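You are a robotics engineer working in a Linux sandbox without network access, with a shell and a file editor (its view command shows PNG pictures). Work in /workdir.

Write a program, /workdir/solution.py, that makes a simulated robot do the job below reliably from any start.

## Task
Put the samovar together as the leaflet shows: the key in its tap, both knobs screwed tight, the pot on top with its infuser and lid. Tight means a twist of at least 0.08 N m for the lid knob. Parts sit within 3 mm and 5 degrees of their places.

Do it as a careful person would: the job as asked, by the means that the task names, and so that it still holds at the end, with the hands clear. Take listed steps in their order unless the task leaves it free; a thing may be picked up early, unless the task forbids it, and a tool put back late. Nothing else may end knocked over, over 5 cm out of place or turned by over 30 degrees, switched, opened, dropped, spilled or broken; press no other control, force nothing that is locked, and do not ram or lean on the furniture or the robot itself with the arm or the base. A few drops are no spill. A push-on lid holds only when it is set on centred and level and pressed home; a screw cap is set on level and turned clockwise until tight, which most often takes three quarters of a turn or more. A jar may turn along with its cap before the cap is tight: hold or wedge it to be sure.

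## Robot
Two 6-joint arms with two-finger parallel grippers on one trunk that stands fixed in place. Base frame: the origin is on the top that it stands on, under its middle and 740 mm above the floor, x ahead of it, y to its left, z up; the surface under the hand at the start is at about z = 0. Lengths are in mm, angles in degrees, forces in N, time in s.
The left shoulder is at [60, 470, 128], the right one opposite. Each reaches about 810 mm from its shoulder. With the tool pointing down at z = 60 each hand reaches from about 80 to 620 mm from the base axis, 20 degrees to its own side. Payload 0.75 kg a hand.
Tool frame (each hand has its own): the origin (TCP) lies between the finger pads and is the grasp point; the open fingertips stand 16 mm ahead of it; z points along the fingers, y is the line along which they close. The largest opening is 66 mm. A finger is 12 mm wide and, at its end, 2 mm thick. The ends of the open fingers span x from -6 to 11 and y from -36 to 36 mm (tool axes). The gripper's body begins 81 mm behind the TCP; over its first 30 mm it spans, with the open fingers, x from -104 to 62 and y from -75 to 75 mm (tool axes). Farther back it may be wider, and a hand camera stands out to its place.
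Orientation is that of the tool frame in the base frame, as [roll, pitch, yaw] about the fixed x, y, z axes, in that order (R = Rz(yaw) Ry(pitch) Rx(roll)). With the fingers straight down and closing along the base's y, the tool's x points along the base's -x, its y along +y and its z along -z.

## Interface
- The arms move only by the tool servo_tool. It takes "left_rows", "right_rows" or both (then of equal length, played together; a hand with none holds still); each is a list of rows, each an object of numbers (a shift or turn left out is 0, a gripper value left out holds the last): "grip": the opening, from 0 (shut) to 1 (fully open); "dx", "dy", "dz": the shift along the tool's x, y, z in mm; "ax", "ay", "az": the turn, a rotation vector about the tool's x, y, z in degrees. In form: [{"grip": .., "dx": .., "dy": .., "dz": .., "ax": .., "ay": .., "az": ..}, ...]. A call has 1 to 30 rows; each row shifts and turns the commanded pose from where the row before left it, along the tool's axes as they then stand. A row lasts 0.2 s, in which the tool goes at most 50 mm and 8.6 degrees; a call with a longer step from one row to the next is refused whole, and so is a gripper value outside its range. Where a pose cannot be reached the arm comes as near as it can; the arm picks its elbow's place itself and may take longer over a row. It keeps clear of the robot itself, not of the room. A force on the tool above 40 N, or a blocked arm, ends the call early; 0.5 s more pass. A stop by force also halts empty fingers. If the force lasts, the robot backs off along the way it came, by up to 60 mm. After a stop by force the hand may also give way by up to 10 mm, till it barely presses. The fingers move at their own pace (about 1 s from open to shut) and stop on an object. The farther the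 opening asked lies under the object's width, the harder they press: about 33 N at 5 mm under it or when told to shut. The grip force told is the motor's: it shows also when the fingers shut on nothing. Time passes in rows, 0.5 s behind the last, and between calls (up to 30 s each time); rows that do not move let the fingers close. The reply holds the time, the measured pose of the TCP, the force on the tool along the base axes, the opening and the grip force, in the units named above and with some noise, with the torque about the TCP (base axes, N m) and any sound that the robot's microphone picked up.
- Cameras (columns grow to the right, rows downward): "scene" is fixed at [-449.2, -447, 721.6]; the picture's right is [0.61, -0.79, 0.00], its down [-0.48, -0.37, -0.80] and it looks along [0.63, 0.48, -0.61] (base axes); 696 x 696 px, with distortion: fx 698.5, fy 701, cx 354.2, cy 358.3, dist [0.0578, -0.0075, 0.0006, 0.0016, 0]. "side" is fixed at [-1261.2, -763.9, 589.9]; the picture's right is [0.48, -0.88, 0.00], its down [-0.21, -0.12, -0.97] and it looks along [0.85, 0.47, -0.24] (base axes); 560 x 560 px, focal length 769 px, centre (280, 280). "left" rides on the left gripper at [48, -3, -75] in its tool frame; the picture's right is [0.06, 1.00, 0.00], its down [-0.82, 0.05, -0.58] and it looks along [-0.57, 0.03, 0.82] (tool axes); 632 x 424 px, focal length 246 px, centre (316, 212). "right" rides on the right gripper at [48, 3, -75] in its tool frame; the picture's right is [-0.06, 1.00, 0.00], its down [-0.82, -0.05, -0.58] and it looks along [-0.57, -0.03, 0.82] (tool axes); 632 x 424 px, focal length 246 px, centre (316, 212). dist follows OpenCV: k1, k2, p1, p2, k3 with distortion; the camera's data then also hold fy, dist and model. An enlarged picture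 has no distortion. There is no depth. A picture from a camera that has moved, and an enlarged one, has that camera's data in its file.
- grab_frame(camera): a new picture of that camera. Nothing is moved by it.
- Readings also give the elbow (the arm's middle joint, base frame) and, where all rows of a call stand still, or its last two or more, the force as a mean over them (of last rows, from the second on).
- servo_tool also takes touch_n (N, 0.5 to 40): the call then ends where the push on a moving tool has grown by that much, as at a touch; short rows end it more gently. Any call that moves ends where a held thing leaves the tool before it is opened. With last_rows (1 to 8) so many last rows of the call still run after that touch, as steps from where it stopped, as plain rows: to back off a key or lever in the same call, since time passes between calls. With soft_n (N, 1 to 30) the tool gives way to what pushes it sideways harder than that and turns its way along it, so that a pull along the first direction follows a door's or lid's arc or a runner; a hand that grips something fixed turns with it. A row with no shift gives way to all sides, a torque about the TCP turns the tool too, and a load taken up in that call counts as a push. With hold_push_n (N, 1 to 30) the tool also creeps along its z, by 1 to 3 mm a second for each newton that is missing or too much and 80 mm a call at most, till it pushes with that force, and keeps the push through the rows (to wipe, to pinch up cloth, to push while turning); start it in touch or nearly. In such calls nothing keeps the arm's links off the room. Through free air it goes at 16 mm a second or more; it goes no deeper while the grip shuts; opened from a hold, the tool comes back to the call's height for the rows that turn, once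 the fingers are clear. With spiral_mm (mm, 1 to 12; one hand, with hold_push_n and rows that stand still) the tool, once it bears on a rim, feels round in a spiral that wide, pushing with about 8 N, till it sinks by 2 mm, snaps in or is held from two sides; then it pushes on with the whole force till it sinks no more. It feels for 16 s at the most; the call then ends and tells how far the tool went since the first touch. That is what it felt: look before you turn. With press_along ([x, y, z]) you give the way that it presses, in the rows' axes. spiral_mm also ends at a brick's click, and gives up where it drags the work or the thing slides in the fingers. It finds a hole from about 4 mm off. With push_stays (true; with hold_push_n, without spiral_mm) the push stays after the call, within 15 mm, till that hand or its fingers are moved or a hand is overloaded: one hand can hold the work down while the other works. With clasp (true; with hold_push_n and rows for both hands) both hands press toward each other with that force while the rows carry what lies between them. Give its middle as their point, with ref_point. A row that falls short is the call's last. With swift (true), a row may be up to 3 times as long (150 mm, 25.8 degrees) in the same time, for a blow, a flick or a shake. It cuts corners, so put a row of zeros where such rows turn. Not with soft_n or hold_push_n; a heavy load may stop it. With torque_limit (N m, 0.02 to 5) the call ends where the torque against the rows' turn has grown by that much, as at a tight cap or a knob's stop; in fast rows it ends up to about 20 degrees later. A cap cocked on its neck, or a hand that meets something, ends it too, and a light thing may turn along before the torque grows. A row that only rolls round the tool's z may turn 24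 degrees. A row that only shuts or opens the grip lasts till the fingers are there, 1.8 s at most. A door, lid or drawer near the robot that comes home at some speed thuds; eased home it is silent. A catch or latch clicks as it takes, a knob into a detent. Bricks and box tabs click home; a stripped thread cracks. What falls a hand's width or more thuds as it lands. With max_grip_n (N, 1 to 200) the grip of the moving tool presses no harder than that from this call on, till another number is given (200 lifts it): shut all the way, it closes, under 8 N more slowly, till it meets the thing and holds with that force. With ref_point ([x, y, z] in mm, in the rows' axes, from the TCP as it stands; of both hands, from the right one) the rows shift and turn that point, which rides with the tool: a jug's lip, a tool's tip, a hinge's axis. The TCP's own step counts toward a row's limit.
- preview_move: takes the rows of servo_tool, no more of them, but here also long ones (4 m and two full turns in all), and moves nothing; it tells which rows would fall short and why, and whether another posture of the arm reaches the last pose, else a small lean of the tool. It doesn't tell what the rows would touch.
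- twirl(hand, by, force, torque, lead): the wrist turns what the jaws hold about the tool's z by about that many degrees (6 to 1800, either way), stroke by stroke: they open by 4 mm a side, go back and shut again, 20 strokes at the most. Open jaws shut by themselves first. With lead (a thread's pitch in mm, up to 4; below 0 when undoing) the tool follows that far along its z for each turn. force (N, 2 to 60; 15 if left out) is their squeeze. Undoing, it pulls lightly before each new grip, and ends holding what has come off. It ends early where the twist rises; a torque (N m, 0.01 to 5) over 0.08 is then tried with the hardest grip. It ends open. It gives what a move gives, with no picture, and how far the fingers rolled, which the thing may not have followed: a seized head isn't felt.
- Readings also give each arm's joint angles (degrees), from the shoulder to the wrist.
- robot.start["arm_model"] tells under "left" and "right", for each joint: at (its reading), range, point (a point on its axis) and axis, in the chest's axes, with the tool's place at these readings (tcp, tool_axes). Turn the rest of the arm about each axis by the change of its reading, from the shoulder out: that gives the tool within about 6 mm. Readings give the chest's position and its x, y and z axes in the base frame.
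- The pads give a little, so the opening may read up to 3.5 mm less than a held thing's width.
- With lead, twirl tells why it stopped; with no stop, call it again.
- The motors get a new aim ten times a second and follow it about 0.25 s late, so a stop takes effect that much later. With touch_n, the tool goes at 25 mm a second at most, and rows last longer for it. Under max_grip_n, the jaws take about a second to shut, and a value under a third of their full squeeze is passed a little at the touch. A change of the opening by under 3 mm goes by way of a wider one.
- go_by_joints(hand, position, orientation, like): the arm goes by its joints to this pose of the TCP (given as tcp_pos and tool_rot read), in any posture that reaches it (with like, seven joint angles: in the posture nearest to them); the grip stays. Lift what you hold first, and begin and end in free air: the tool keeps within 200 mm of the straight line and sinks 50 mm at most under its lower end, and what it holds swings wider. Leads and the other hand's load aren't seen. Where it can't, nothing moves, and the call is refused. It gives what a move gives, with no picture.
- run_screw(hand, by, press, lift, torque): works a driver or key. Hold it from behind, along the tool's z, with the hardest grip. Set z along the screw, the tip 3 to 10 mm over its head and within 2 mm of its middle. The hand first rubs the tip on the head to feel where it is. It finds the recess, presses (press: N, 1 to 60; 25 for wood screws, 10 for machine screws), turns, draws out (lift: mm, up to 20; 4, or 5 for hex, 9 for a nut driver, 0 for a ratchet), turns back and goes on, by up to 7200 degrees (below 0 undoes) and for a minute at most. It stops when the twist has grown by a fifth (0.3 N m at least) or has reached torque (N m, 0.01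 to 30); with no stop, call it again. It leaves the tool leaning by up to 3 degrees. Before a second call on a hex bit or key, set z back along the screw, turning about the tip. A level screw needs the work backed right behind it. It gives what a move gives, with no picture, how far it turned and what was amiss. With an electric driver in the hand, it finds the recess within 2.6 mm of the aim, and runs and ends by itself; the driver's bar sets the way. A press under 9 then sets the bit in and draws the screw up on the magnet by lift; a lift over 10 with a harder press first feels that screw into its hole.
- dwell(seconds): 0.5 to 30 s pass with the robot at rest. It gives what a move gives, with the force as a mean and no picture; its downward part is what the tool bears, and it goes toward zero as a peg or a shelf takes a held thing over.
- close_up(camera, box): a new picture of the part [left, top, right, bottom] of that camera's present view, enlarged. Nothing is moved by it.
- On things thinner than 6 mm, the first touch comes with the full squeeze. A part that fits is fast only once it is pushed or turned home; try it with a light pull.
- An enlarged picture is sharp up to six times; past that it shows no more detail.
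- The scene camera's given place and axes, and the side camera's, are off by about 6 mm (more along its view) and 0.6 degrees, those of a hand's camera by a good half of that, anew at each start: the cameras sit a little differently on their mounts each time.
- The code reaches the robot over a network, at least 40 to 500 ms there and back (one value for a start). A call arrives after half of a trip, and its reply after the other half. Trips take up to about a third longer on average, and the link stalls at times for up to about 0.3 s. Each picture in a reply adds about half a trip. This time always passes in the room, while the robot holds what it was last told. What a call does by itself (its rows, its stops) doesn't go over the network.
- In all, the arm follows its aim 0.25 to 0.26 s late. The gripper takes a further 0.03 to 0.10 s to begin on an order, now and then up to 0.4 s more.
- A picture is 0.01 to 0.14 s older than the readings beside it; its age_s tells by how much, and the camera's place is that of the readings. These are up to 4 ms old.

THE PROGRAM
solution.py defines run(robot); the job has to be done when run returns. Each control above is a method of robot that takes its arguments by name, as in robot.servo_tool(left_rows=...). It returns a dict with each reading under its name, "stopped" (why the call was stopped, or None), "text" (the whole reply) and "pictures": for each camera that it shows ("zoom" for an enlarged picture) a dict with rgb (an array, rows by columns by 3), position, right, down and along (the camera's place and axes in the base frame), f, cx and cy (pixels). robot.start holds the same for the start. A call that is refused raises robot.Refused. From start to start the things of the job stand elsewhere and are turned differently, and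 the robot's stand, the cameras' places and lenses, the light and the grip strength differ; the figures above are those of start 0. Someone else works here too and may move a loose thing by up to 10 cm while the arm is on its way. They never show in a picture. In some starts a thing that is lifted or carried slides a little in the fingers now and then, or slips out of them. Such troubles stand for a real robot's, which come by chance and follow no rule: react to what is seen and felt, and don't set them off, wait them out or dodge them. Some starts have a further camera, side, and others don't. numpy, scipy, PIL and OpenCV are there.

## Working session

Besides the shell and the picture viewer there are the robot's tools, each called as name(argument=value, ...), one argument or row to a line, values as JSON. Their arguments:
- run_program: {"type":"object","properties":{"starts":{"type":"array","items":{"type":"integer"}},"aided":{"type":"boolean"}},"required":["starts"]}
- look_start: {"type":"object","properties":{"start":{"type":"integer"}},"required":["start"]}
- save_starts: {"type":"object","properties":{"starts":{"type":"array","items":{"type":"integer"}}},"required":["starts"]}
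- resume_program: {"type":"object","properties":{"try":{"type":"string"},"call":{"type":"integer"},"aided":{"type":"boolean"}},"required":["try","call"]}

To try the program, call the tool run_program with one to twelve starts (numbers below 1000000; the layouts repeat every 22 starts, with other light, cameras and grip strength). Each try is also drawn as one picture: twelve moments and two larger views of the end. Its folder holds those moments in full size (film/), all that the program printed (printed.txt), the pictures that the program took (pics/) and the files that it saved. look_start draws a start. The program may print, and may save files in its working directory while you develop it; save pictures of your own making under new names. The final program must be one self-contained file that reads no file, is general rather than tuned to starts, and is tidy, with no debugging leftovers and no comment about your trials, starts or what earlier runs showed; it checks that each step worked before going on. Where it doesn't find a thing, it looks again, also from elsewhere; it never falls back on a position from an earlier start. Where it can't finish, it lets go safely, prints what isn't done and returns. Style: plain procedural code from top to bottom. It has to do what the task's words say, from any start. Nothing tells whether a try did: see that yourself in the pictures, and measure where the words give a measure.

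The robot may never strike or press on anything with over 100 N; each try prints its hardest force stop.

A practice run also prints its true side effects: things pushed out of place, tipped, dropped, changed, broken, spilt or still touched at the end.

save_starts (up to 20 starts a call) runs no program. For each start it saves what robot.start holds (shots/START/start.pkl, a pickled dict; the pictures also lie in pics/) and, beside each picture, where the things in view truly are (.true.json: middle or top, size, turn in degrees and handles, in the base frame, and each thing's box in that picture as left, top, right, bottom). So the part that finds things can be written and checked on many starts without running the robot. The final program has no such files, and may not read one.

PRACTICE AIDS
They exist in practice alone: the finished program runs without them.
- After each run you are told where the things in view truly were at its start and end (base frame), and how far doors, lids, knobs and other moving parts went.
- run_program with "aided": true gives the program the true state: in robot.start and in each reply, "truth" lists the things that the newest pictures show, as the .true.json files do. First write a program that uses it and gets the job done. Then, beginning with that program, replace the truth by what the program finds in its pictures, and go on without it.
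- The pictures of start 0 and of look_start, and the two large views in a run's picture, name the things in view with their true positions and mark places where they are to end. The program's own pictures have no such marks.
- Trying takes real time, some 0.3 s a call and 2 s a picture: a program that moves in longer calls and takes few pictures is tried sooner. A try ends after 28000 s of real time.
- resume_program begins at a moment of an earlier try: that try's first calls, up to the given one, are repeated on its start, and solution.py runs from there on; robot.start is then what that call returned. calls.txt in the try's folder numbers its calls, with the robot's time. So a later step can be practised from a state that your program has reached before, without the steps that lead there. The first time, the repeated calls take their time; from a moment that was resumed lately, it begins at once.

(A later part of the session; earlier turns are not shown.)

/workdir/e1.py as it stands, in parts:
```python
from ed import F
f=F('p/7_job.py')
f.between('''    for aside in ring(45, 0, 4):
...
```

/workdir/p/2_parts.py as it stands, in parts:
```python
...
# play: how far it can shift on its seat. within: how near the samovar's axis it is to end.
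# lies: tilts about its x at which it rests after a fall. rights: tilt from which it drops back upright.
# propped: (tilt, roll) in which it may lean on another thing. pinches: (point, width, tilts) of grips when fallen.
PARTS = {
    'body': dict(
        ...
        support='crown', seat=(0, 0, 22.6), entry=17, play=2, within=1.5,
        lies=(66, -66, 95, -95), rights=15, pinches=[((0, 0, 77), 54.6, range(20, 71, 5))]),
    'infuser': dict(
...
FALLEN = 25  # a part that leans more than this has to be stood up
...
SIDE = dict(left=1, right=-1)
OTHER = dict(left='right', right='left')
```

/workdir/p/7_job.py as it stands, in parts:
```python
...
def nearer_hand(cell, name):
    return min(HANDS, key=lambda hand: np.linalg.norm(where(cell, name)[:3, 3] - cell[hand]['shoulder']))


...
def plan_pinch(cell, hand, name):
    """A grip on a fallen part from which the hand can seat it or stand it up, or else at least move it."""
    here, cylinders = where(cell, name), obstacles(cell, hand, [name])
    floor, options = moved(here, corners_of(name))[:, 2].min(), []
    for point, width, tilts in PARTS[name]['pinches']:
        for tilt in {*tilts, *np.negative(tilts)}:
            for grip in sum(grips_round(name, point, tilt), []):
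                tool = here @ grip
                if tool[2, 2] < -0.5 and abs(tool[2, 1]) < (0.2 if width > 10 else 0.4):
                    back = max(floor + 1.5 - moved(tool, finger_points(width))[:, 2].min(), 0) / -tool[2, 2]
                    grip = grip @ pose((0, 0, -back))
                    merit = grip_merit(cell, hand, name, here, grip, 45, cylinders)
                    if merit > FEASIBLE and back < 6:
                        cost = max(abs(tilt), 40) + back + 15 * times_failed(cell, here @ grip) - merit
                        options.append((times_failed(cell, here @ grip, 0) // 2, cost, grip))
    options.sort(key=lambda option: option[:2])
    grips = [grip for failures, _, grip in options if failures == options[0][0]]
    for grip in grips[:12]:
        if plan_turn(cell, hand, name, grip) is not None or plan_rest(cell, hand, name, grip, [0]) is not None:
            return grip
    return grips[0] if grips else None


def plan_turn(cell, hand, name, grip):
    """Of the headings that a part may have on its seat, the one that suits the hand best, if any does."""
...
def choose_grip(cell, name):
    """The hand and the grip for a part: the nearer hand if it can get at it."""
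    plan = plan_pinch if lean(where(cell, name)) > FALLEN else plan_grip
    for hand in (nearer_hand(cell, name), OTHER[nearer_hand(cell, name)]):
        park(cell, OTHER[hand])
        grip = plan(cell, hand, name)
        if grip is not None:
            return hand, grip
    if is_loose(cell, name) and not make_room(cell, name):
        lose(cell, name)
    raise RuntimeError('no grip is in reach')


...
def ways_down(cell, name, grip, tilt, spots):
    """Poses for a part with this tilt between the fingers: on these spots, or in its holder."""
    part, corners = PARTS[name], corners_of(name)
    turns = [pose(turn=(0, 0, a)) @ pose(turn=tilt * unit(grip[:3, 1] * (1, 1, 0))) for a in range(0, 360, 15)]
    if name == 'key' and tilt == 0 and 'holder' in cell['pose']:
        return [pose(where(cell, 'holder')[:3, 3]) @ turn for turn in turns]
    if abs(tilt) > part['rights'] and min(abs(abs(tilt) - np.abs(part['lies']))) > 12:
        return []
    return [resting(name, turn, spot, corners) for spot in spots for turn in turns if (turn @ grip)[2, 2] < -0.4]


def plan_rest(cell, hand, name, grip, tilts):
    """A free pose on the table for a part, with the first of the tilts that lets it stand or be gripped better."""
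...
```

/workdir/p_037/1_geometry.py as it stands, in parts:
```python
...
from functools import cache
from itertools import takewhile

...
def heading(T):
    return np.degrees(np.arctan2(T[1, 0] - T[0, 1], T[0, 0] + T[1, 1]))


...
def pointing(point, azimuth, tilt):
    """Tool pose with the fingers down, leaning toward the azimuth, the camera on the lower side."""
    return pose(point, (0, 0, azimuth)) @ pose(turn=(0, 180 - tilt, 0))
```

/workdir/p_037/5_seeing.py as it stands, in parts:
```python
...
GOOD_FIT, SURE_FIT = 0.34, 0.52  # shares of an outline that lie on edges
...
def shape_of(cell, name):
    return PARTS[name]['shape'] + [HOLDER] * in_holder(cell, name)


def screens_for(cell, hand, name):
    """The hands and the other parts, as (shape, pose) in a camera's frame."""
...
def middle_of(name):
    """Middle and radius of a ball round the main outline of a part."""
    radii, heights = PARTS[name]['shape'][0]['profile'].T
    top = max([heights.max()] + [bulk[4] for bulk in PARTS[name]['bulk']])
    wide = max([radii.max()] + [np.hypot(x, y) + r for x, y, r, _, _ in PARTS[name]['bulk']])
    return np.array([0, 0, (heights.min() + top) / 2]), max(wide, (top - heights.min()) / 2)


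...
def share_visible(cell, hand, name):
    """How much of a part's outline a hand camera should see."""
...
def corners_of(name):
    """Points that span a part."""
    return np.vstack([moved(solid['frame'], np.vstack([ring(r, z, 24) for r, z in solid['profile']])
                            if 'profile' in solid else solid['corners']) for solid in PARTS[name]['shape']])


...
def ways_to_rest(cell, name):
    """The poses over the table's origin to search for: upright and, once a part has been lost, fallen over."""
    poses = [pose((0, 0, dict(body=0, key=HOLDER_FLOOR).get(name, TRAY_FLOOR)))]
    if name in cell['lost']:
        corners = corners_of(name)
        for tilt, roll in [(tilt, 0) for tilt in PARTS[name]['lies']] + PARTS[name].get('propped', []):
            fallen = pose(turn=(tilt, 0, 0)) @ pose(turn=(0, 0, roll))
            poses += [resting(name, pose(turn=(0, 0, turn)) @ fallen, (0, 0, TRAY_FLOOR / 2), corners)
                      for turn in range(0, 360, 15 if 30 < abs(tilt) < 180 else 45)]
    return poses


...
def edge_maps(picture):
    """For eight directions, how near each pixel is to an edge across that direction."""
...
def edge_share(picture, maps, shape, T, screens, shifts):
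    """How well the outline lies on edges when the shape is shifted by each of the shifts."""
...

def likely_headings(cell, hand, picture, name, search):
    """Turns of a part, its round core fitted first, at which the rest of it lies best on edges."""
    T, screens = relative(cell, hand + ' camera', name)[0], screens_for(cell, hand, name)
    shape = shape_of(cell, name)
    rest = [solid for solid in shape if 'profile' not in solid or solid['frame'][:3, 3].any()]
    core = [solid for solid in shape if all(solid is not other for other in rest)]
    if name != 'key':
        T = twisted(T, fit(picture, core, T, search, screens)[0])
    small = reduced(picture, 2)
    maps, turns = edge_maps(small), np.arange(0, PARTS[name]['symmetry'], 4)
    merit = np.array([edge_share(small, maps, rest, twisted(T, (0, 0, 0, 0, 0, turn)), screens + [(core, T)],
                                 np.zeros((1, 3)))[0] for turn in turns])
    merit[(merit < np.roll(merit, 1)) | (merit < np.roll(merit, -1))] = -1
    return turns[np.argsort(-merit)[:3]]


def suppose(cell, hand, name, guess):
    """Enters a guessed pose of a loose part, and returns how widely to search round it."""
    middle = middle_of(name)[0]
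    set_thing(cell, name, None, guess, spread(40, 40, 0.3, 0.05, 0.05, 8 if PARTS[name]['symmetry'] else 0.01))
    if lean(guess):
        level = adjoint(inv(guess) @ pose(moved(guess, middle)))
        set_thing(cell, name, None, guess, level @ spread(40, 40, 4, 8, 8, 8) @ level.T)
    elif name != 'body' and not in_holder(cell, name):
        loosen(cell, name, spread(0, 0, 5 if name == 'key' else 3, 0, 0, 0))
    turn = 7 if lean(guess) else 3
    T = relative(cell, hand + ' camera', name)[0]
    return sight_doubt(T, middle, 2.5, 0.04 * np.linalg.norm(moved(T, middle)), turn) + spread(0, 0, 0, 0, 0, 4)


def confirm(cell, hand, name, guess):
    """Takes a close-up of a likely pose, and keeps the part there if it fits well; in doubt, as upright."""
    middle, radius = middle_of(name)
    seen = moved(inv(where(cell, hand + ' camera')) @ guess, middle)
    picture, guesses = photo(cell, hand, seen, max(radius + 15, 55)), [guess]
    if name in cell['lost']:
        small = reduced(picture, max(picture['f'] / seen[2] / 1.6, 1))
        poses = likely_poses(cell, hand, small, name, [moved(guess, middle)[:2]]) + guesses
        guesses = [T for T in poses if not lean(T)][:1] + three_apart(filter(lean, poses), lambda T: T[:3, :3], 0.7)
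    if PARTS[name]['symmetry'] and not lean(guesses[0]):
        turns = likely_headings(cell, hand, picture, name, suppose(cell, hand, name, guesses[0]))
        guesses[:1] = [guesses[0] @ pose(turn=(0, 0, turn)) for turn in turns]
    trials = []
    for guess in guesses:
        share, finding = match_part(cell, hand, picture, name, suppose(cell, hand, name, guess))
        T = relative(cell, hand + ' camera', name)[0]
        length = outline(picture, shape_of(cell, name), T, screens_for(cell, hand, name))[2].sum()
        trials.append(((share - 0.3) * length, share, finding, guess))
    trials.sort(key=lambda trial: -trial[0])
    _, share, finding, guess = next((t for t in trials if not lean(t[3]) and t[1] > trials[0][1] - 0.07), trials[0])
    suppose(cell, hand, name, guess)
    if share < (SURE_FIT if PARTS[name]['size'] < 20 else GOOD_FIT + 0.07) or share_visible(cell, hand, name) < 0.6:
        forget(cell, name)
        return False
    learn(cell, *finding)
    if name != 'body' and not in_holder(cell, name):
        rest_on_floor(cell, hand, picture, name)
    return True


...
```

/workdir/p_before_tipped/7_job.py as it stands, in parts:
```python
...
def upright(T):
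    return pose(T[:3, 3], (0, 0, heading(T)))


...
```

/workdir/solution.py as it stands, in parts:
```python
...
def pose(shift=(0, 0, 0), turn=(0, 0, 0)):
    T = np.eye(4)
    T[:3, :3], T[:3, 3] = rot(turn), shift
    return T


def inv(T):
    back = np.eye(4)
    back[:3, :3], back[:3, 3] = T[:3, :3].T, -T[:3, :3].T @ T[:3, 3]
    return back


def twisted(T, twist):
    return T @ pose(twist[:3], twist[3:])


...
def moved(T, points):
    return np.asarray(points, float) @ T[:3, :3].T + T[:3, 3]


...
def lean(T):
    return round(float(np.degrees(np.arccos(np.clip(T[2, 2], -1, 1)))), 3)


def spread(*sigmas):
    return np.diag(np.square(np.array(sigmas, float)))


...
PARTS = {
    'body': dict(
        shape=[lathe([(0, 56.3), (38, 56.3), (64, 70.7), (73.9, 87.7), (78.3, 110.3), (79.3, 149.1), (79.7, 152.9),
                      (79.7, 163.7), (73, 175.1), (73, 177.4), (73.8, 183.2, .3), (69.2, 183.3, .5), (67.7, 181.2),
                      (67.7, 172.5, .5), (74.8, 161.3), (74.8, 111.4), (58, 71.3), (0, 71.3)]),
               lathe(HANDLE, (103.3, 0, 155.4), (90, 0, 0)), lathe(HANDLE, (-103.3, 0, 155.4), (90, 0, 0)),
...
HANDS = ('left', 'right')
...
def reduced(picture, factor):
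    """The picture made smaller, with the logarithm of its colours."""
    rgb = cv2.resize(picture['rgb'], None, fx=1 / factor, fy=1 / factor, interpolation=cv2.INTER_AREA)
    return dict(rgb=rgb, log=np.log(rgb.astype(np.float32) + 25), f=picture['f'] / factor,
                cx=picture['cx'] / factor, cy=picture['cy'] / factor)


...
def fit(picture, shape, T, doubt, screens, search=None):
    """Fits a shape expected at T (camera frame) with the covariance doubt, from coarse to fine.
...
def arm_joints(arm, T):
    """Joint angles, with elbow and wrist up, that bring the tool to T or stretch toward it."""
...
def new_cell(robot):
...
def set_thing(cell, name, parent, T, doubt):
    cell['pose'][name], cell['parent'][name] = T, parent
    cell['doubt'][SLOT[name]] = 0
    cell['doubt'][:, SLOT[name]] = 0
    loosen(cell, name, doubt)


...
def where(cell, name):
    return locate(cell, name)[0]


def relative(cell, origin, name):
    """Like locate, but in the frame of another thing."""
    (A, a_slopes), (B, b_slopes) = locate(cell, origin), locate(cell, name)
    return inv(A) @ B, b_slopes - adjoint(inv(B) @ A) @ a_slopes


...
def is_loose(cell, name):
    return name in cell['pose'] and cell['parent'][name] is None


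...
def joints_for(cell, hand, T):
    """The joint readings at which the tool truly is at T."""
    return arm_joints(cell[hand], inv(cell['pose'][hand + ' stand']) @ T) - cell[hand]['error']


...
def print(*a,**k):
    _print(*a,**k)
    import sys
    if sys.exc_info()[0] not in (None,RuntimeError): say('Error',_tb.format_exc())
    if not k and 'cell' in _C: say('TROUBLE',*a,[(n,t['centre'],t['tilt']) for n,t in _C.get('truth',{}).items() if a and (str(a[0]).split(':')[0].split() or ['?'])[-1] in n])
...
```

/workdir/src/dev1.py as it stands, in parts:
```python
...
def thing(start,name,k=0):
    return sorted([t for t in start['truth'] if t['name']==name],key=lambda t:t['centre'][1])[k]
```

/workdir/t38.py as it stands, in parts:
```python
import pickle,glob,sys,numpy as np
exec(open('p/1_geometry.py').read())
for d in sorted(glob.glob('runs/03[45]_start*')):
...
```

```bash
cd /workdir && cat dev.py | head -30; python - <<'EOF'
import re
f='p/5_seeing.py'; s=open(f).read()
old="""    if PARTS[name]['symmetry'] and not lean(guesses[0]):
        turns = likely_headings(cell, hand, picture, name, suppose(cell, hand, name, guesses[0]))
        guesses[:1] = [guesses[0] @ pose(turn=(0, 0, turn)) for turn in turns]
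    trials = []
    for guess in guesses:
"""
new="""    trials = []
    for guess in [turned for guess in guesses for turned in likely_headings(cell, hand, picture, name, guess)]:
"""
assert old in s; s=s.replace(old,new)
old=s[s.index("def likely_headings"):s.index("def suppose")]
new='''def likely_headings(cell, hand, picture, name, guess):
    """A guessed pose turned about the part's axis so that what stands off its round core lies best on edges."""
    if not PARTS[name]['symmetry'] or (name == 'key' and lean(guess)):
        return [guess]
    search = suppose(cell, hand, name, guess)
    T, screens = relative(cell, hand + ' camera', name)[0], screens_for(cell, hand, name)
    shape = shape_of(cell, name)
    rest = [solid for solid in shape if 'profile' not in solid or solid['frame'][:3, 3].any()]
    core = [solid for solid in shape if all(solid is not other for other in rest)]
    if name != 'key':
        T = twisted(T, fit(picture, core, T, search, screens)[0])
    small = reduced(picture, 2)
    maps, turns = edge_maps(small), np.arange(0, PARTS[name]['symmetry'], 4)
    merit = np.array([edge_share(small, maps, rest, twisted(T, (0, 0, 0, 0, 0, turn)), screens + [(core, T)],
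                                 np.zeros((1, 3)))[0] for turn in turns])
    merit[(merit < np.roll(merit, 1)) | (merit < np.roll(merit, -1))] = -1
    return [guess @ pose(turn=(0, 0, turn)) for turn in turns[np.argsort(-merit)[:3]]]


'''
s=s.replace(old,'')
s=s.replace("def confirm(",new+"def confirm(")
open(f,'w').write(s)
EOF
./build.sh final; cat > replay.py <<'EOF'
"""Runs confirm again on the logged close-ups in which a fallen or lost part was searched for."""
import os,sys,pickle,re,time,glob
os.environ['OPENBLAS_NUM_THREADS']='1'
exec(compile(open(os.environ.get('SRC','/workdir/solution.py')).read(),'solution.py','exec'))
np.set_printoptions(precision=1,suppress=True,linewidth=200)
TN={'pot':'flowered samovar pot','lid':'samovar lid','body':'brass samovar','crown':'samovar crown','infuser':'tea infuser'}
class R: start=pickle.load(open('/workdir/shots/0/start.pkl','rb'))
def cell_of(e,start=0):
    R.start=pickle.load(open(f'/workdir/shots/{start%22}/start.pkl','rb'))
    c=new_cell(R); c['doubt']*=0.02; V=inv(e['view'])
    for h in HANDS:
        T=V@e['poses'][h]; c[h]['joints']=arm_joints(c[h],T); c[h]['gap']=e['gaps'][h]
    c['pose'][e['hand']+' camera']=inv(where(c,e['hand']))@V
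    for n in PARTS:
        if n in e['poses'] and n!=e['name']:
            p=e['parent'][n]; P=V@e['poses'][p] if p else pose()
            set_thing(c,n,p,inv(P)@V@e['poses'][n],spread(*[.3]*6))
    return c
def load(run):
    L=pickle.load(open(f'/workdir/runs/{run}/log.pkl','rb'))
    return L
if __name__=='__main__':
  for run in sys.argv[2:]:
    L=load(run); lines=open(f'/workdir/runs/{run}/trace.txt').read().split('\n'); last=None
    for l in lines:
        m=re.search(r'see (left|right) (.*) #(\d+) ',l)
        if m: last=int(m[3])
        m=re.search(r'confirm (left|right) (pot|lid) (True|False) \[(.*?)\] (\d+)',l)
        if not m or m[2] not in sys.argv[1].split(','): continue
        e=L[last]; t=e['truth'].get(TN[m[2]])
        if t is None or t['tilt']<4: continue
        same=[x for x in L if x['pid']==e['pid']]; guess=inv(e['view'])@same[-1]['T']
        near=np.linalg.norm(moved(guess,middle_of(m[2])[0])[:2]-t['centre'][:2])
        if m[3]=='False' and near>60: continue
        c=cell_of(e,int(run.split('start')[1])); c['lost'][m[2]]=guess[:2,3]; pic=dict(e['pic'],rgb=cv2.imdecode(e['pic']['rgb'],1))
        photo=lambda *a,**k: pic; shares=[]; _m=match_part
        def match_part(*a,**k):
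            r=_m(*a,**k); shares.append(round(r[0],2)); return r
        t0=time.time(); ok=confirm(c,m[1],m[2],guess); match_part=_m
        out=''
        if ok:
            T=where(c,m[2]); out=f"lean {lean(T):.0f} yaw {np.degrees(np.arctan2(T[1,0],T[0,0])):.0f} xz {T[2,0]:.2f} mid {moved(T,middle_of(m[2])[0])}"
        print(run,e['call'],m[2],'was',m[3],round(max(x['share'] for x in same),2),'now',ok,max(shares),out,'| truth',t['centre'],t['tilt'],t['yaw'],f'{time.time()-t0:.0f}s',flush=True)
EOF
(python replay.py pot,lid 038_start308 038_start311 038_start307 > /tmp/r1.txt 2>&1 &) ; timeout 200 python replay.py pot,lid 038_start301 038_start304 038_start309 038_start310 038_start306; cat /tmp/r1.txt
```

```text
import pickle,glob,sys,time,os
os.environ['OPENBLAS_NUM_THREADS']='1'
from tools_m import montage
for f in sorted(glob.glob('/workdir/p/[0-9]_*.py')): exec(compile(open(f).read(),f,'exec'))
np.set_printoptions(precision=2,suppress=True,linewidth=170)
TN={'pot':'flowered samovar pot','pot lid':'china pot lid','crown':'samovar crown','infuser':'tea infuser','left knob':'lid knob','right knob':'lid knob','lid':'samovar lid','key':'tap key','body':'brass samovar'}
def true_poses(truth,name):
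    return [pose(t['centre'][:2]+[t['foot_top_z'][0]],(0,0,t['yaw']))@pose((0,35 if name=='body' else 0,0)) for t in truth if t['name']==TN[name]]
def draw(pic,shape,T,screens=(),im=None):
    im=pic['rgb'].copy() if im is None else im
    P,D,w=outline(pic,shape,T,screens)
    for u,a in zip(pixel(pic,moved(T,P)),w): cv2.circle(im,tuple(int(v) for v in np.rint((u-.5)*8)),7,(255,0,255) if a>.9 else (0,255,255),-1,cv2.LINE_AA,3)
    return im
038_start301 310 pot was True 0.48 now True 0.61 lean 66 yaw -104 xz -0.59 mid [ 377.4 -177.4   42.6] | truth [379.0, -179.0, 42.0] 67 -104.0 12s
038_start309 78 lid was True 0.59 now True 0.63 lean 7 yaw -97 xz 0.10 mid [227.4 192.7  33.8] | truth [232.0, 191.0, 33.0] 7 -98.0 9s
038_start309 338 pot was False 0.52 now False 0.65  | truth [275.0, -261.0, 46.0] 67 -10.0 8s
038_start309 339 pot was True 0.55 now False 0.66  | truth [275.0, -261.0, 46.0] 67 -10.0 8s
038_start310 366 pot was False 0.3 now False 0.39  | truth [351.0, -228.0, 42.0] 67 -35.0 8s
038_start310 368 pot was False 0.4 now False 0.42  | truth [351.0, -228.0, 42.0] 67 -35.0 7s
038_start310 378 pot was False 0.63 now False 0.69  | truth [351.0, -228.0, 42.0] 67 -35.0 7s
038_start310 379 pot was False 0.39 now False 0.48  | truth [351.0, -228.0, 42.0] 67 -35.0 8s
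038_start310 380 pot was False 0.32 now False 0.34  | truth [351.0, -228.0, 42.0] 67 -35.0 7s
038_start310 384 pot was False 0.32 now False 0.47  | truth [351.0, -228.0, 42.0] 67 -35.0 6s
038_start310 390 pot was False 0.31 now True 0.63 lean 67 yaw -35 xz -0.60 mid [ 342.2 -232.6   42.7] | truth [351.0, -228.0, 42.0] 67 -35.0 12s
038_start310 391 pot was False 0.3 now False 0.35  | truth [351.0, -228.0, 42.0] 67 -35.0 10s
038_start310 392 pot was False 0.28 now True 0.62 lean 67 yaw -35 xz -0.60 mid [ 342.3 -232.7   42.7] | truth [351.0, -228.0, 42.0] 67 -35.0 11s
038_start310 396 pot was True 0.52 now True 0.65 lean 67 yaw -35 xz -0.61 mid [ 340.9 -233.2   42.9] | truth [351.0, -228.0, 42.0] 67 -35.0 11s
038_start306 72 lid was True 0.53 now True 0.62 lean 7 yaw -99 xz -0.09 mid [250.6 183.9  31.4] | truth [249.0, 181.0, 34.0] 6 -99.0 8s
038_start306 78 lid was True 0.65 now True 0.64 lean 5 yaw -96 xz -0.08 mid [272.3 180.9  26.3] | truth [249.0, 181.0, 34.0] 6 -99.0 7s
038_start308 297 pot was False 0.36 now False 0.46  | truth [250.0, -265.0, 46.0] 67 -100.0 8s
038_start308 298 pot was False 0.39 now False 0.35  | truth [250.0, -265.0, 46.0] 67 -100.0 8s
038_start308 299 pot was False 0.34 now False 0.4  | truth [250.0, -265.0, 46.0] 67 -100.0 8s
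038_start308 303 pot was True 0.49 now True 0.63 lean 66 yaw -99 xz -0.60 mid [ 253.7 -259.1   46.4] | truth [250.0, -265.0, 46.0] 67 -100.0 9s
038_start311 347 pot was False 0.33 now False 0.37  | truth [211.0, -231.0, 46.0] 67 -150.0 6s
038_start311 348 pot was False 0.31 now False 0.33  | truth [211.0, -231.0, 46.0] 67 -150.0 9s
038_start311 349 pot was False 0.34 now False 0.36  | truth [211.0, -231.0, 46.0] 67 -150.0 10s
038_start311 354 pot was True 0.45 now True 0.52 lean 67 yaw -152 xz -0.60 mid [ 216.4 -233.2   47.2] | truth [211.0, -231.0, 46.0] 67 -150.0 12s
038_start307 81 lid was True 0.57 now True 0.65 lean 8 yaw -92 xz -0.13 mid [249.5 152.3  33.4] | truth [249.0, 149.0, 30.0] 8 -93.0 9s
038_start307 87 lid was True 0.55 now True 0.63 lean 8 yaw -93 xz -0.14 mid [249.3 151.9  31.5] | truth [249.0, 149.0, 30.0] 8 -93.0 11s
038_start307 93 lid was True 0.58 now True 0.64 lean 8 yaw -93 xz -0.14 mid [250.1 153.7  31.4] | truth [249.0, 149.0, 30.0] 8 -93.0 10s
038_start307 99 lid was True 0.56 now True 0.63 lean 8 yaw -93 xz -0.14 mid [249.8 152.6  31.3] | truth [249.0, 149.0, 30.0] 8 -93.0 8s
```

```bash
cd /workdir && cat > vis.py <<'EOF'
import sys; sys.argv=sys.argv[:1]
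exec(open('/workdir/replay.py').read().split("if __name__")[0])
TN.update({'pot lid':'china pot lid'})
for run in sorted(glob.glob('/workdir/runs/03[18]_start*')):
    run=run.split('/')[-1]; L=load(run); last=None
    for l in open(f'/workdir/runs/{run}/trace.txt'):
        m=re.search(r'see (left|right) (.*) #(\d+) ',l)
        if m: last=int(m[3])
        m=re.search(r'confirm (left|right) (pot|lid|body|crown|infuser|pot lid) (False) \[',l)
        if not m: continue
        n=m[2]; e=max([x for x in L[max(last-14,0):last+1] if x['pid']==L[last]['pid']],key=lambda x:x['share']); t=e['truth'].get(TN[n])
        if e['share']<.5 or t is None: continue
        c=cell_of(e,int(run.split('start')[1])); T=inv(e['view'])@e['fit']; set_thing(c,n,None,T,spread(*[1]*6))
        d=np.linalg.norm(moved(T,middle_of(n)[0]*(1,1,1)+(0,-36*(n=='body'),0))[:2]-t['centre'][:2])
        print(run,e['call'],n,f"share {e['share']:.2f} visible {share_visible(c,m[1],n):.2f} off {d:.0f}",'TRUE' if d<15 else '',t['tilt'],flush=True)
EOF
timeout 250 python vis.py | awk '{ if ($0 ~ /TRUE/ || $(NF-3)+0>0.2) print }' | head -90; grep -ohE "\('flowered samovar pot', \[[^]]*\], [0-9]+\)" runs/0[23]*/trace.txt | sort -u | grep -oE "[0-9]+\)$" | sort -n | uniq -c | tr '\n' ' '; python - <<'EOF'
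import pickle,glob
for f in glob.glob('/workdir/runs/*/drops.pkl'):
    d=pickle.load(open(f,'rb')); t=d['truth'].get('flowered samovar pot'); print(t and (t['tilt'],t['centre'][2]),end=' ')
EOF
```

```text
031_start171 73 crown share 0.68 visible 0.41 off 3 TRUE 0
031_start172 24 crown share 0.67 visible 0.46 off 12 TRUE 0
031_start173 26 crown share 0.61 visible 0.44 off 7 TRUE 0
031_start173 1564 crown share 0.53 visible 0.58 off 113  8
031_start173 1575 crown share 0.55 visible 0.36 off 151  8
031_start173 1587 crown share 0.61 visible 0.41 off 135  8
031_start173 1588 crown share 0.62 visible 0.41 off 134  8
031_start174 640 pot share 0.59 visible 0.44 off 579  180
031_start174 706 pot share 0.52 visible 0.24 off 650  180
031_start174 755 pot share 0.50 visible 0.32 off 391  180
031_start176 24 crown share 0.67 visible 0.48 off 8 TRUE 0
031_start177 22 crown share 0.65 visible 0.51 off 9 TRUE 0
038_start300 29 crown share 0.67 visible 0.52 off 3 TRUE 0
038_start300 146 crown share 0.59 visible 0.51 off 3 TRUE 180
038_start300 148 crown share 0.58 visible 0.51 off 3 TRUE 180
038_start301 63 crown share 0.64 visible 0.45 off 1 TRUE 0
038_start301 165 infuser share 0.65 visible 0.49 off 2 TRUE 0
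038_start301 167 infuser share 0.66 visible 0.49 off 1 TRUE 0
038_start303 29 crown share 0.64 visible 0.41 off 4 TRUE 0
038_start303 367 lid share 0.51 visible 0.22 off 18  180
038_start304 25 crown share 0.62 visible 0.42 off 14 TRUE 0
038_start304 131 crown share 0.65 visible 0.46 off 6 TRUE 180
038_start304 463 infuser share 0.77 visible 0.48 off 176  157
038_start305 29 crown share 0.62 visible 0.46 off 8 TRUE 0
038_start307 30 crown share 0.62 visible 0.36 off 7 TRUE 0
038_start308 23 crown share 0.64 visible 0.38 off 6 TRUE 0
038_start309 28 crown share 0.65 visible 0.54 off 6 TRUE 0
038_start309 338 pot share 0.52 visible 0.59 off 8 TRUE 67
038_start310 378 pot share 0.63 visible 0.49 off 11 TRUE 67
038_start311 134 crown share 0.59 visible 0.48 off 8 TRUE 180
038_start311 401 body share 0.55 visible 0.33 off 6 TRUE 0
038_start311 406 body share 0.50 visible 0.50 off 6 TRUE 0
038_start311 411 body share 0.74 visible 0.10 off 4 TRUE 0
038_start311 413 body share 0.54 visible 0.10 off 4 TRUE 0
038_start311 416 body share 0.74 visible 0.06 off 5 TRUE 0
038_start311 457 body share 0.54 visible 0.32 off 7 TRUE 0
038_start311 463 body share 0.61 visible 0.51 off 6 TRUE 0
038_start311 469 body share 0.53 visible 0.50 off 6 TRUE 0
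038_start311 475 body share 0.69 visible 0.23 off 76  0
038_start311 487 body share 0.62 visible 0.52 off 9 TRUE 0
038_start311 493 body share 0.64 visible 0.07 off 5 TRUE 0
038_start311 499 body share 0.57 visible 0.55 off 9 TRUE 0
038_start311 505 body share 0.50 visible 0.42 off 6 TRUE 0
038_start311 517 body share 0.52 visible 0.35 off 7 TRUE 0
038_start311 523 body share 0.61 visible 0.51 off 6 TRUE 0
038_start311 529 body share 0.51 visible 0.50 off 6 TRUE 0
038_start311 535 body share 0.78 visible 0.23 off 76  0
038_start311 547 body share 0.57 visible 0.52 off 9 TRUE 0
038_start311 559 body share 0.56 visible 0.54 off 9 TRUE 0
      7 0)       1 3)       1 21)       1 40)       1 63)       1 64)       2 66)       5 67)       1 73)       1 88)       1 114)       1 124)       1 141)       1 180) 
```

```bash
cd /workdir && python - <<'EOF'
def sub(f,old,new):
    s=open(f).read(); assert s.count(old)==1,(f,old,s.count(old)); open(f,'w').write(s.replace(old,new))
sub('p/2_parts.py',"lies=(66, -66, 95, -95), rights=15,","lies=(66, 95), rolls=(-41, -139), rights=15,")
sub('p/2_parts.py',"""# lies: tilts about its x at which it rests after a fall. rights: tilt from which it drops back upright.
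# propped: (tilt, roll) in which it may lean on another thing. pinches: (point, width, tilts) of grips when fallen.
""","""# lies: tilts about its x at which it rests after a fall, rolls: its turns about its own axis then.
# rights: tilt from which it drops back upright. propped: (tilt, roll) in which it may lean on another thing.
# pinches: (point, width, tilts) of grips when fallen or hemmed in.
""")
sub('p/5_seeing.py',"""        corners = corners_of(name)
        for tilt, roll in [(tilt, 0) for tilt in PARTS[name]['lies']] + PARTS[name].get('propped', []):
""","""        part, corners = PARTS[name], corners_of(name)
        for tilt, roll in [*product(part['lies'], part.get('rolls', [0])), *part.get('propped', [])]:
""")
sub('p/1_geometry.py',"from itertools import takewhile","from itertools import product, takewhile")
sub('p/5_seeing.py',"""    if share < (SURE_FIT if PARTS[name]['size'] < 20 else GOOD_FIT + 0.07) or share_visible(cell, hand, name) < 0.6:
""","""    hidden = share_visible(cell, hand, name) < (0.35 if cell['parent'].get('lid') == name else 0.6)
    if hidden or share < (SURE_FIT if PARTS[name]['size'] < 20 else GOOD_FIT + 0.07):
""")
sub('p/7_job.py',"min(abs(abs(tilt) - np.abs(part['lies']))) > 12","min(abs(abs(tilt) - rest) for rest in part['lies']) > 12")
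sub('p/7_job.py','''    """The hand and the grip for a part: the nearer hand if it can get at it."""
    plan = plan_pinch if lean(where(cell, name)) > FALLEN else plan_grip
    for hand in (nearer_hand(cell, name), OTHER[nearer_hand(cell, name)]):
''','''    """The hand and the grip for a part: the nearer hand if it can get at it, and if need be a grip just to move it."""
    plans = [plan_grip] * (lean(where(cell, name)) <= FALLEN) + [plan_pinch] * is_loose(cell, name)
    for plan, hand in product(plans, (nearer_hand(cell, name), OTHER[nearer_hand(cell, name)])):
''')
sub('p/7_job.py','"""A grip on a fallen part from which the hand can seat it or stand it up, or else at least move it."""','"""A grip on an awkwardly lying part from which the hand can seat it or stand it up, or else at least move it."""')
EOF
./build.sh final; awk 'length>120' solution.py; cat > t44.py <<'EOF'
import sys; sys.argv=sys.argv[:1]
exec(open('/workdir/replay.py').read().split("if __name__")[0])
def state(run,idx,name,T=None):
    L=load(run); e=L[idx]; c=cell_of(e,int(run.split('start')[1]))
    set_thing(c,name,None,T if T is not None else inv(e['view'])@e['fit'],spread(*[.5]*6)); return c,e
def parked(c,h): c[h]['joints']=joints_for(c,h,pointing((210,300*SIDE[h],260),-48*SIDE[h],0))
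def report(c,name):
    for h in HANDS: parked(c,h)
    for plan in (plan_grip,plan_pinch):
        for h in HANDS:
            t0=time.time(); g=plan(c,h,name); s=''
            if g is not None:
                turn=plan_turn(c,h,name,g); s=f"tool tilt {180-lean(where(c,name)@g):.0f} turn {turn is not None}"
                if turn is None:
                    r=plan_rest(c,h,name,g,sorted(range(-175,181,5),key=abs)); s+=f" rest {None if r is None else (r[:3,3].round(),round(lean(r)),round(heading(r)))}"
            print('  ',plan.__name__,h,g is not None,s,f'{time.time()-t0:.1f}s',flush=True)
c,e=state('038_start307',66,'lid'); c['emptied'].append((73,np.array([211,282,4.2])))
print('307 wrong heading'); report(c,'lid')
c['pose']['lid']=c['pose']['lid']@pose(turn=(0,0,-94.5)); print('307 true heading',heading(c['pose']['lid'])); report(c,'lid')
EOF
timeout 200 python t44.py
```

```text
307 wrong heading
   plan_grip left False  1.3s
   plan_grip right False  0.6s
   plan_pinch left True tool tilt 33 turn False rest (array([211., 282.,   4.]), 0, 150) 1.8s
   plan_pinch right False  0.5s
307 true heading -92.97608710617696
   plan_grip left False  1.3s
   plan_grip right False  0.6s
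   plan_pinch left True tool tilt 33 turn True 1.6s
   plan_pinch right False  0.5s
```

```bash
cd /workdir && (python replay.py pot 038_start308 038_start311 038_start301 > /tmp/r1.txt 2>&1 &) ; timeout 200 python replay.py pot 038_start310 038_start309; sleep 2; cat /tmp/r1.txt
```

```text
038_start310 366 pot was False 0.3 now False 0.41  | truth [351.0, -228.0, 42.0] 67 -35.0 6s
038_start310 368 pot was False 0.4 now False 0.54  | truth [351.0, -228.0, 42.0] 67 -35.0 5s
038_start310 378 pot was False 0.63 now False 0.45  | truth [351.0, -228.0, 42.0] 67 -35.0 5s
038_start310 379 pot was False 0.39 now False 0.51  | truth [351.0, -228.0, 42.0] 67 -35.0 7s
038_start310 380 pot was False 0.32 now False 0.36  | truth [351.0, -228.0, 42.0] 67 -35.0 4s
038_start310 384 pot was False 0.32 now False 0.45  | truth [351.0, -228.0, 42.0] 67 -35.0 5s
038_start310 390 pot was False 0.31 now True 0.63 lean 67 yaw -35 xz -0.60 mid [ 342.3 -232.6   42.7] | truth [351.0, -228.0, 42.0] 67 -35.0 7s
038_start310 391 pot was False 0.3 now True 0.64 lean 67 yaw -35 xz -0.60 mid [ 342.2 -232.7   42.7] | truth [351.0, -228.0, 42.0] 67 -35.0 6s
038_start310 392 pot was False 0.28 now True 0.61 lean 67 yaw -35 xz -0.60 mid [ 342.1 -232.6   42.7] | truth [351.0, -228.0, 42.0] 67 -35.0 8s
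038_start310 396 pot was True 0.52 now True 0.65 lean 67 yaw -35 xz -0.61 mid [ 340.9 -233.2   42.9] | truth [351.0, -228.0, 42.0] 67 -35.0 9s
038_start309 338 pot was False 0.52 now False 0.65  | truth [275.0, -261.0, 46.0] 67 -10.0 8s
038_start309 339 pot was True 0.55 now False 0.66  | truth [275.0, -261.0, 46.0] 67 -10.0 6s
038_start308 297 pot was False 0.36 now False 0.45  | truth [250.0, -265.0, 46.0] 67 -100.0 7s
038_start308 298 pot was False 0.39 now False 0.49  | truth [250.0, -265.0, 46.0] 67 -100.0 6s
038_start308 299 pot was False 0.34 now False 0.38  | truth [250.0, -265.0, 46.0] 67 -100.0 8s
038_start308 303 pot was True 0.49 now True 0.64 lean 66 yaw -99 xz -0.60 mid [ 253.7 -259.1   46.4] | truth [250.0, -265.0, 46.0] 67 -100.0 7s
038_start311 347 pot was False 0.33 now False 0.34  | truth [211.0, -231.0, 46.0] 67 -150.0 6s
038_start311 348 pot was False 0.31 now False 0.32  | truth [211.0, -231.0, 46.0] 67 -150.0 6s
038_start311 349 pot was False 0.34 now True 0.54 lean 65 yaw 151 xz -0.74 mid [ 197.8 -204.    51.5] | truth [211.0, -231.0, 46.0] 67 -150.0 6s
038_start311 354 pot was True 0.45 now True 0.52 lean 67 yaw -152 xz -0.60 mid [ 216.4 -233.2   47.1] | truth [211.0, -231.0, 46.0] 67 -150.0 8s
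038_start301 310 pot was True 0.48 now True 0.61 lean 67 yaw -104 xz -0.59 mid [ 377.4 -177.4   42.6] | truth [379.0, -179.0, 42.0] 67 -104.0 7s
```

```bash
cd /workdir; ls; wc -l solution.py p/*.py; cat build.sh
```

```text
build.sh
dev.py
drop_heavy.py
drop_key.py
drop_stat.py
drop_test.py
e1.py
ed.py
ends.py
ends032.txt
ends033.txt
ends037.txt
fine.py
joint.py
mk.sh
mock.py
mont.py
p
p_026
p_027
p_029
p_030
p_032
p_033
p_034
p_037
p_before_tipped
pics
prev_test.py
replay.py
runs
sh2.py
shots
show.py
solution.py
solution_033.py
solution_037.py
src
stack.py
stack2.py
start0
summ.py
t1.py
t10.py
t11.py
t12.py
t13.py
t14.py
t15.py
t16.py
t17.py
t18.py
t19.py
t2.py
t20.py
t21.py
t22.py
t23.py
t24.py
t25.py
t26.py
t27.py
t28.py
t29.py
t3.py
t30.py
t31.py
t32.py
t33.py
t34.py
t35.py
t36.py
t37.py
t38.py
t39.py
t4.py
t40.py
t41.py
t42.py
t43.py
t44.py
t5.py
t6.py
t7.py
t8.py
t9.py
tools_m.py
tr.sh
trace.py
v
v1.py
v2.py
vis.py
  1966 solution.py
    80 p/1_geometry.py
   143 p/2_parts.py
   195 p/3_outline.py
   157 p/4_belief.py
   364 p/5_seeing.py
   258 p/6_moving.py
   769 p/7_job.py
  3932 total
#!/bin/bash
cd /workdir; cat p/[0-9]_*.py > solution.py; [ "$1" = final ] || cat trace.py >> solution.py; python -c "import ast;ast.parse(open('solution.py').read())"
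```

```bash
cd /workdir; grep -n "def seen_from_aside" -A45 solution.py; grep -n "def confirm" -A60 solution.py
```

```text
1218:def seen_from_aside(cell, hand, name):
1219-    """Checks from a second side a part that has been found anew; if it is not there, the hand goes back."""
1220-    back, expected = where(cell, hand), where(cell, name)
1221-    goal = vantage(cell, hand, moved(expected, middle_of(name)[0]), 190, (35, 25, 45, 0, -10))
1222-    if goal is not None:
1223-        travel(cell, hand, goal)
1224-        if look(cell, hand, name) is False:
1225-            forget(cell, name)
1226-            if not confirm(cell, hand, name, expected):
1227-                travel(cell, hand, back)
1228-    return name in cell['pose']
1229-
1230-
1231-def spot(cell, hand, names):
1232-    """Searches the present view for those of the parts that are not known."""
1233-    squares = [(x, y) for x in range(-60, 521, 40) for y in range(-480, 481, 40)]
1234-    for name in names:
1235-        if name not in cell['pose']:
1236-            picture = photo(cell, hand)
1237-            note_bare(cell, hand, picture)
1238-            poses = likely_poses(cell, hand, picture, name, squares)
1239-            for guess in three_apart(poses, lambda T: moved(T, middle_of(name)[0])[:2], 15):
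1240-                if confirm(cell, hand, name, guess) and (name not in cell['lost'] or seen_from_aside(cell, hand, name)):
1241-                    break
1242-
1243-
1244-def survey(cell, hand, names):
1245-    """Looks at place after place on the hand's side till these parts are found, first where they were lost."""
1246-    hints = [place for name, place in cell['lost'].items() if name in names and name not in cell['pose']]
1247-    for x, y in hints + [(x, y * SIDE[hand]) for x, y in SURVEY]:
1248-        if all(name in cell['pose'] for name in names) and cell[hand]['measured']:
1249-            return
1250-        park(cell, OTHER[hand])
1251-        goal = vantage(cell, hand, (x, y, 0), 250, (10, 0, 20, -10, 30))
1252-        if goal is not None:
1253-            travel(cell, hand, goal)
1254-            cell[hand]['measured'] = cell[hand]['measured'] or look_at_fingers(cell, hand)
1255-            if cell['lost']:
1256-                lose_moved(cell, hand)
1257-            spot(cell, hand, names)
1258-
1259-
1260-def find_part(cell, name):
1261-    """Searches the side of the table where a part belongs or was lost and, if need be, the other one."""
1262-    own = 'left' if name in LOOSE['left'] else 'right'
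1263-    first = own if name not in cell['lost'] or cell['lost'][name][1] * SIDE[own] > 0 else OTHER[own]
881:def confirm(cell, hand, name, guess):
882-    """Takes a close-up of a likely pose, and keeps the part there if it fits well; in doubt, as upright."""
883-    middle, radius = middle_of(name)
884-    seen = moved(inv(where(cell, hand + ' camera')) @ guess, middle)
885-    picture, guesses = photo(cell, hand, seen, max(radius + 15, 55)), [guess]
886-    if name in cell['lost']:
887-        small = reduced(picture, max(picture['f'] / seen[2] / 1.6, 1))
888-        poses = likely_poses(cell, hand, small, name, [moved(guess, middle)[:2]]) + guesses
889-        guesses = [T for T in poses if not lean(T)][:1] + three_apart(filter(lean, poses), lambda T: T[:3, :3], 0.7)
890-    trials = []
891-    for guess in [turned for guess in guesses for turned in likely_headings(cell, hand, picture, name, guess)]:
892-        share, finding = match_part(cell, hand, picture, name, suppose(cell, hand, name, guess))
893-        T = relative(cell, hand + ' camera', name)[0]
894-        length = outline(picture, shape_of(cell, name), T, screens_for(cell, hand, name))[2].sum()
895-        trials.append(((share - 0.3) * length, share, finding, guess))
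896-    trials.sort(key=lambda trial: -trial[0])
897-    _, share, finding, guess = next((t for t in trials if not lean(t[3]) and t[1] > trials[0][1] - 0.07), trials[0])
898-    suppose(cell, hand, name, guess)
899-    hidden = share_visible(cell, hand, name) < (0.35 if cell['parent'].get('lid') == name else 0.6)
900-    if hidden or share < (SURE_FIT if PARTS[name]['size'] < 20 else GOOD_FIT + 0.07):
901-        forget(cell, name)
902-        return False
903-    learn(cell, *finding)
904-    if name != 'body' and not in_holder(cell, name):
905-        rest_on_floor(cell, hand, picture, name)
906-    return True
907-
908-
909-def rest_on_floor(cell, hand, picture, name):
910-    """Tells by the colour round a part whether it rests on a tray or on the table."""
911-    T, slopes = locate(cell, name)
912-    corners = moved(T, corners_of(name))
913-    foot = corners[corners[:, 2].argmin()]
914-    points = ring(PARTS[name]['size'] + 5, foot[2], 36) + moved(T, middle_of(name)[0]) * (1, 1, 0)
915-    points = moved(inv(where(cell, hand + ' camera')), points)
916-    points = points[in_view(picture, points, screens_for(cell, hand, None))]
917-    green = sample(colour_masks(picture)['green'], pixel(picture, points)).sum() / max(len(points), 1)
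918-    slopes = (adjoint(pose(-foot) @ T) @ slopes)[2:3]
919-    expected = slopes @ cell['doubt'] @ slopes.T + (0.3 if lean(T) < 2 else 1.5) ** 2
920-    learn(cell, slopes, expected, np.array([TRAY_FLOOR * (green > 0.3) - foot[2]]), np.zeros((1, 1)))
921-
922-
923-def note_bare(cell, hand, picture):
924-    """Marks the points of the table that a picture shows to be bare, or under a tray."""
925-    points = moved(inv(where(cell, hand + ' camera')), FLOOR)
926-    seen = in_view(picture, points, screens_for(cell, hand, None)) & (np.linalg.norm(points, axis=1) < 520)
927-    cell['bare'][seen] = ~sample(colour_masks(picture)['green'], pixel(picture, points[seen]))
928-
929-
930-def forget(cell, name):
931-    del cell['pose'][name], cell['parent'][name]
932-
933-
934-def lose(cell, name):
935-    """Gives up the pose of a part that has gone or fallen, but keeps where to look first."""
936-    cell['lost'][name] = where(cell, name)[:2, 3]
937-    forget(cell, name)
938-
939-
940-# ---------------------------------------------------------------- keeping clear
941-
```

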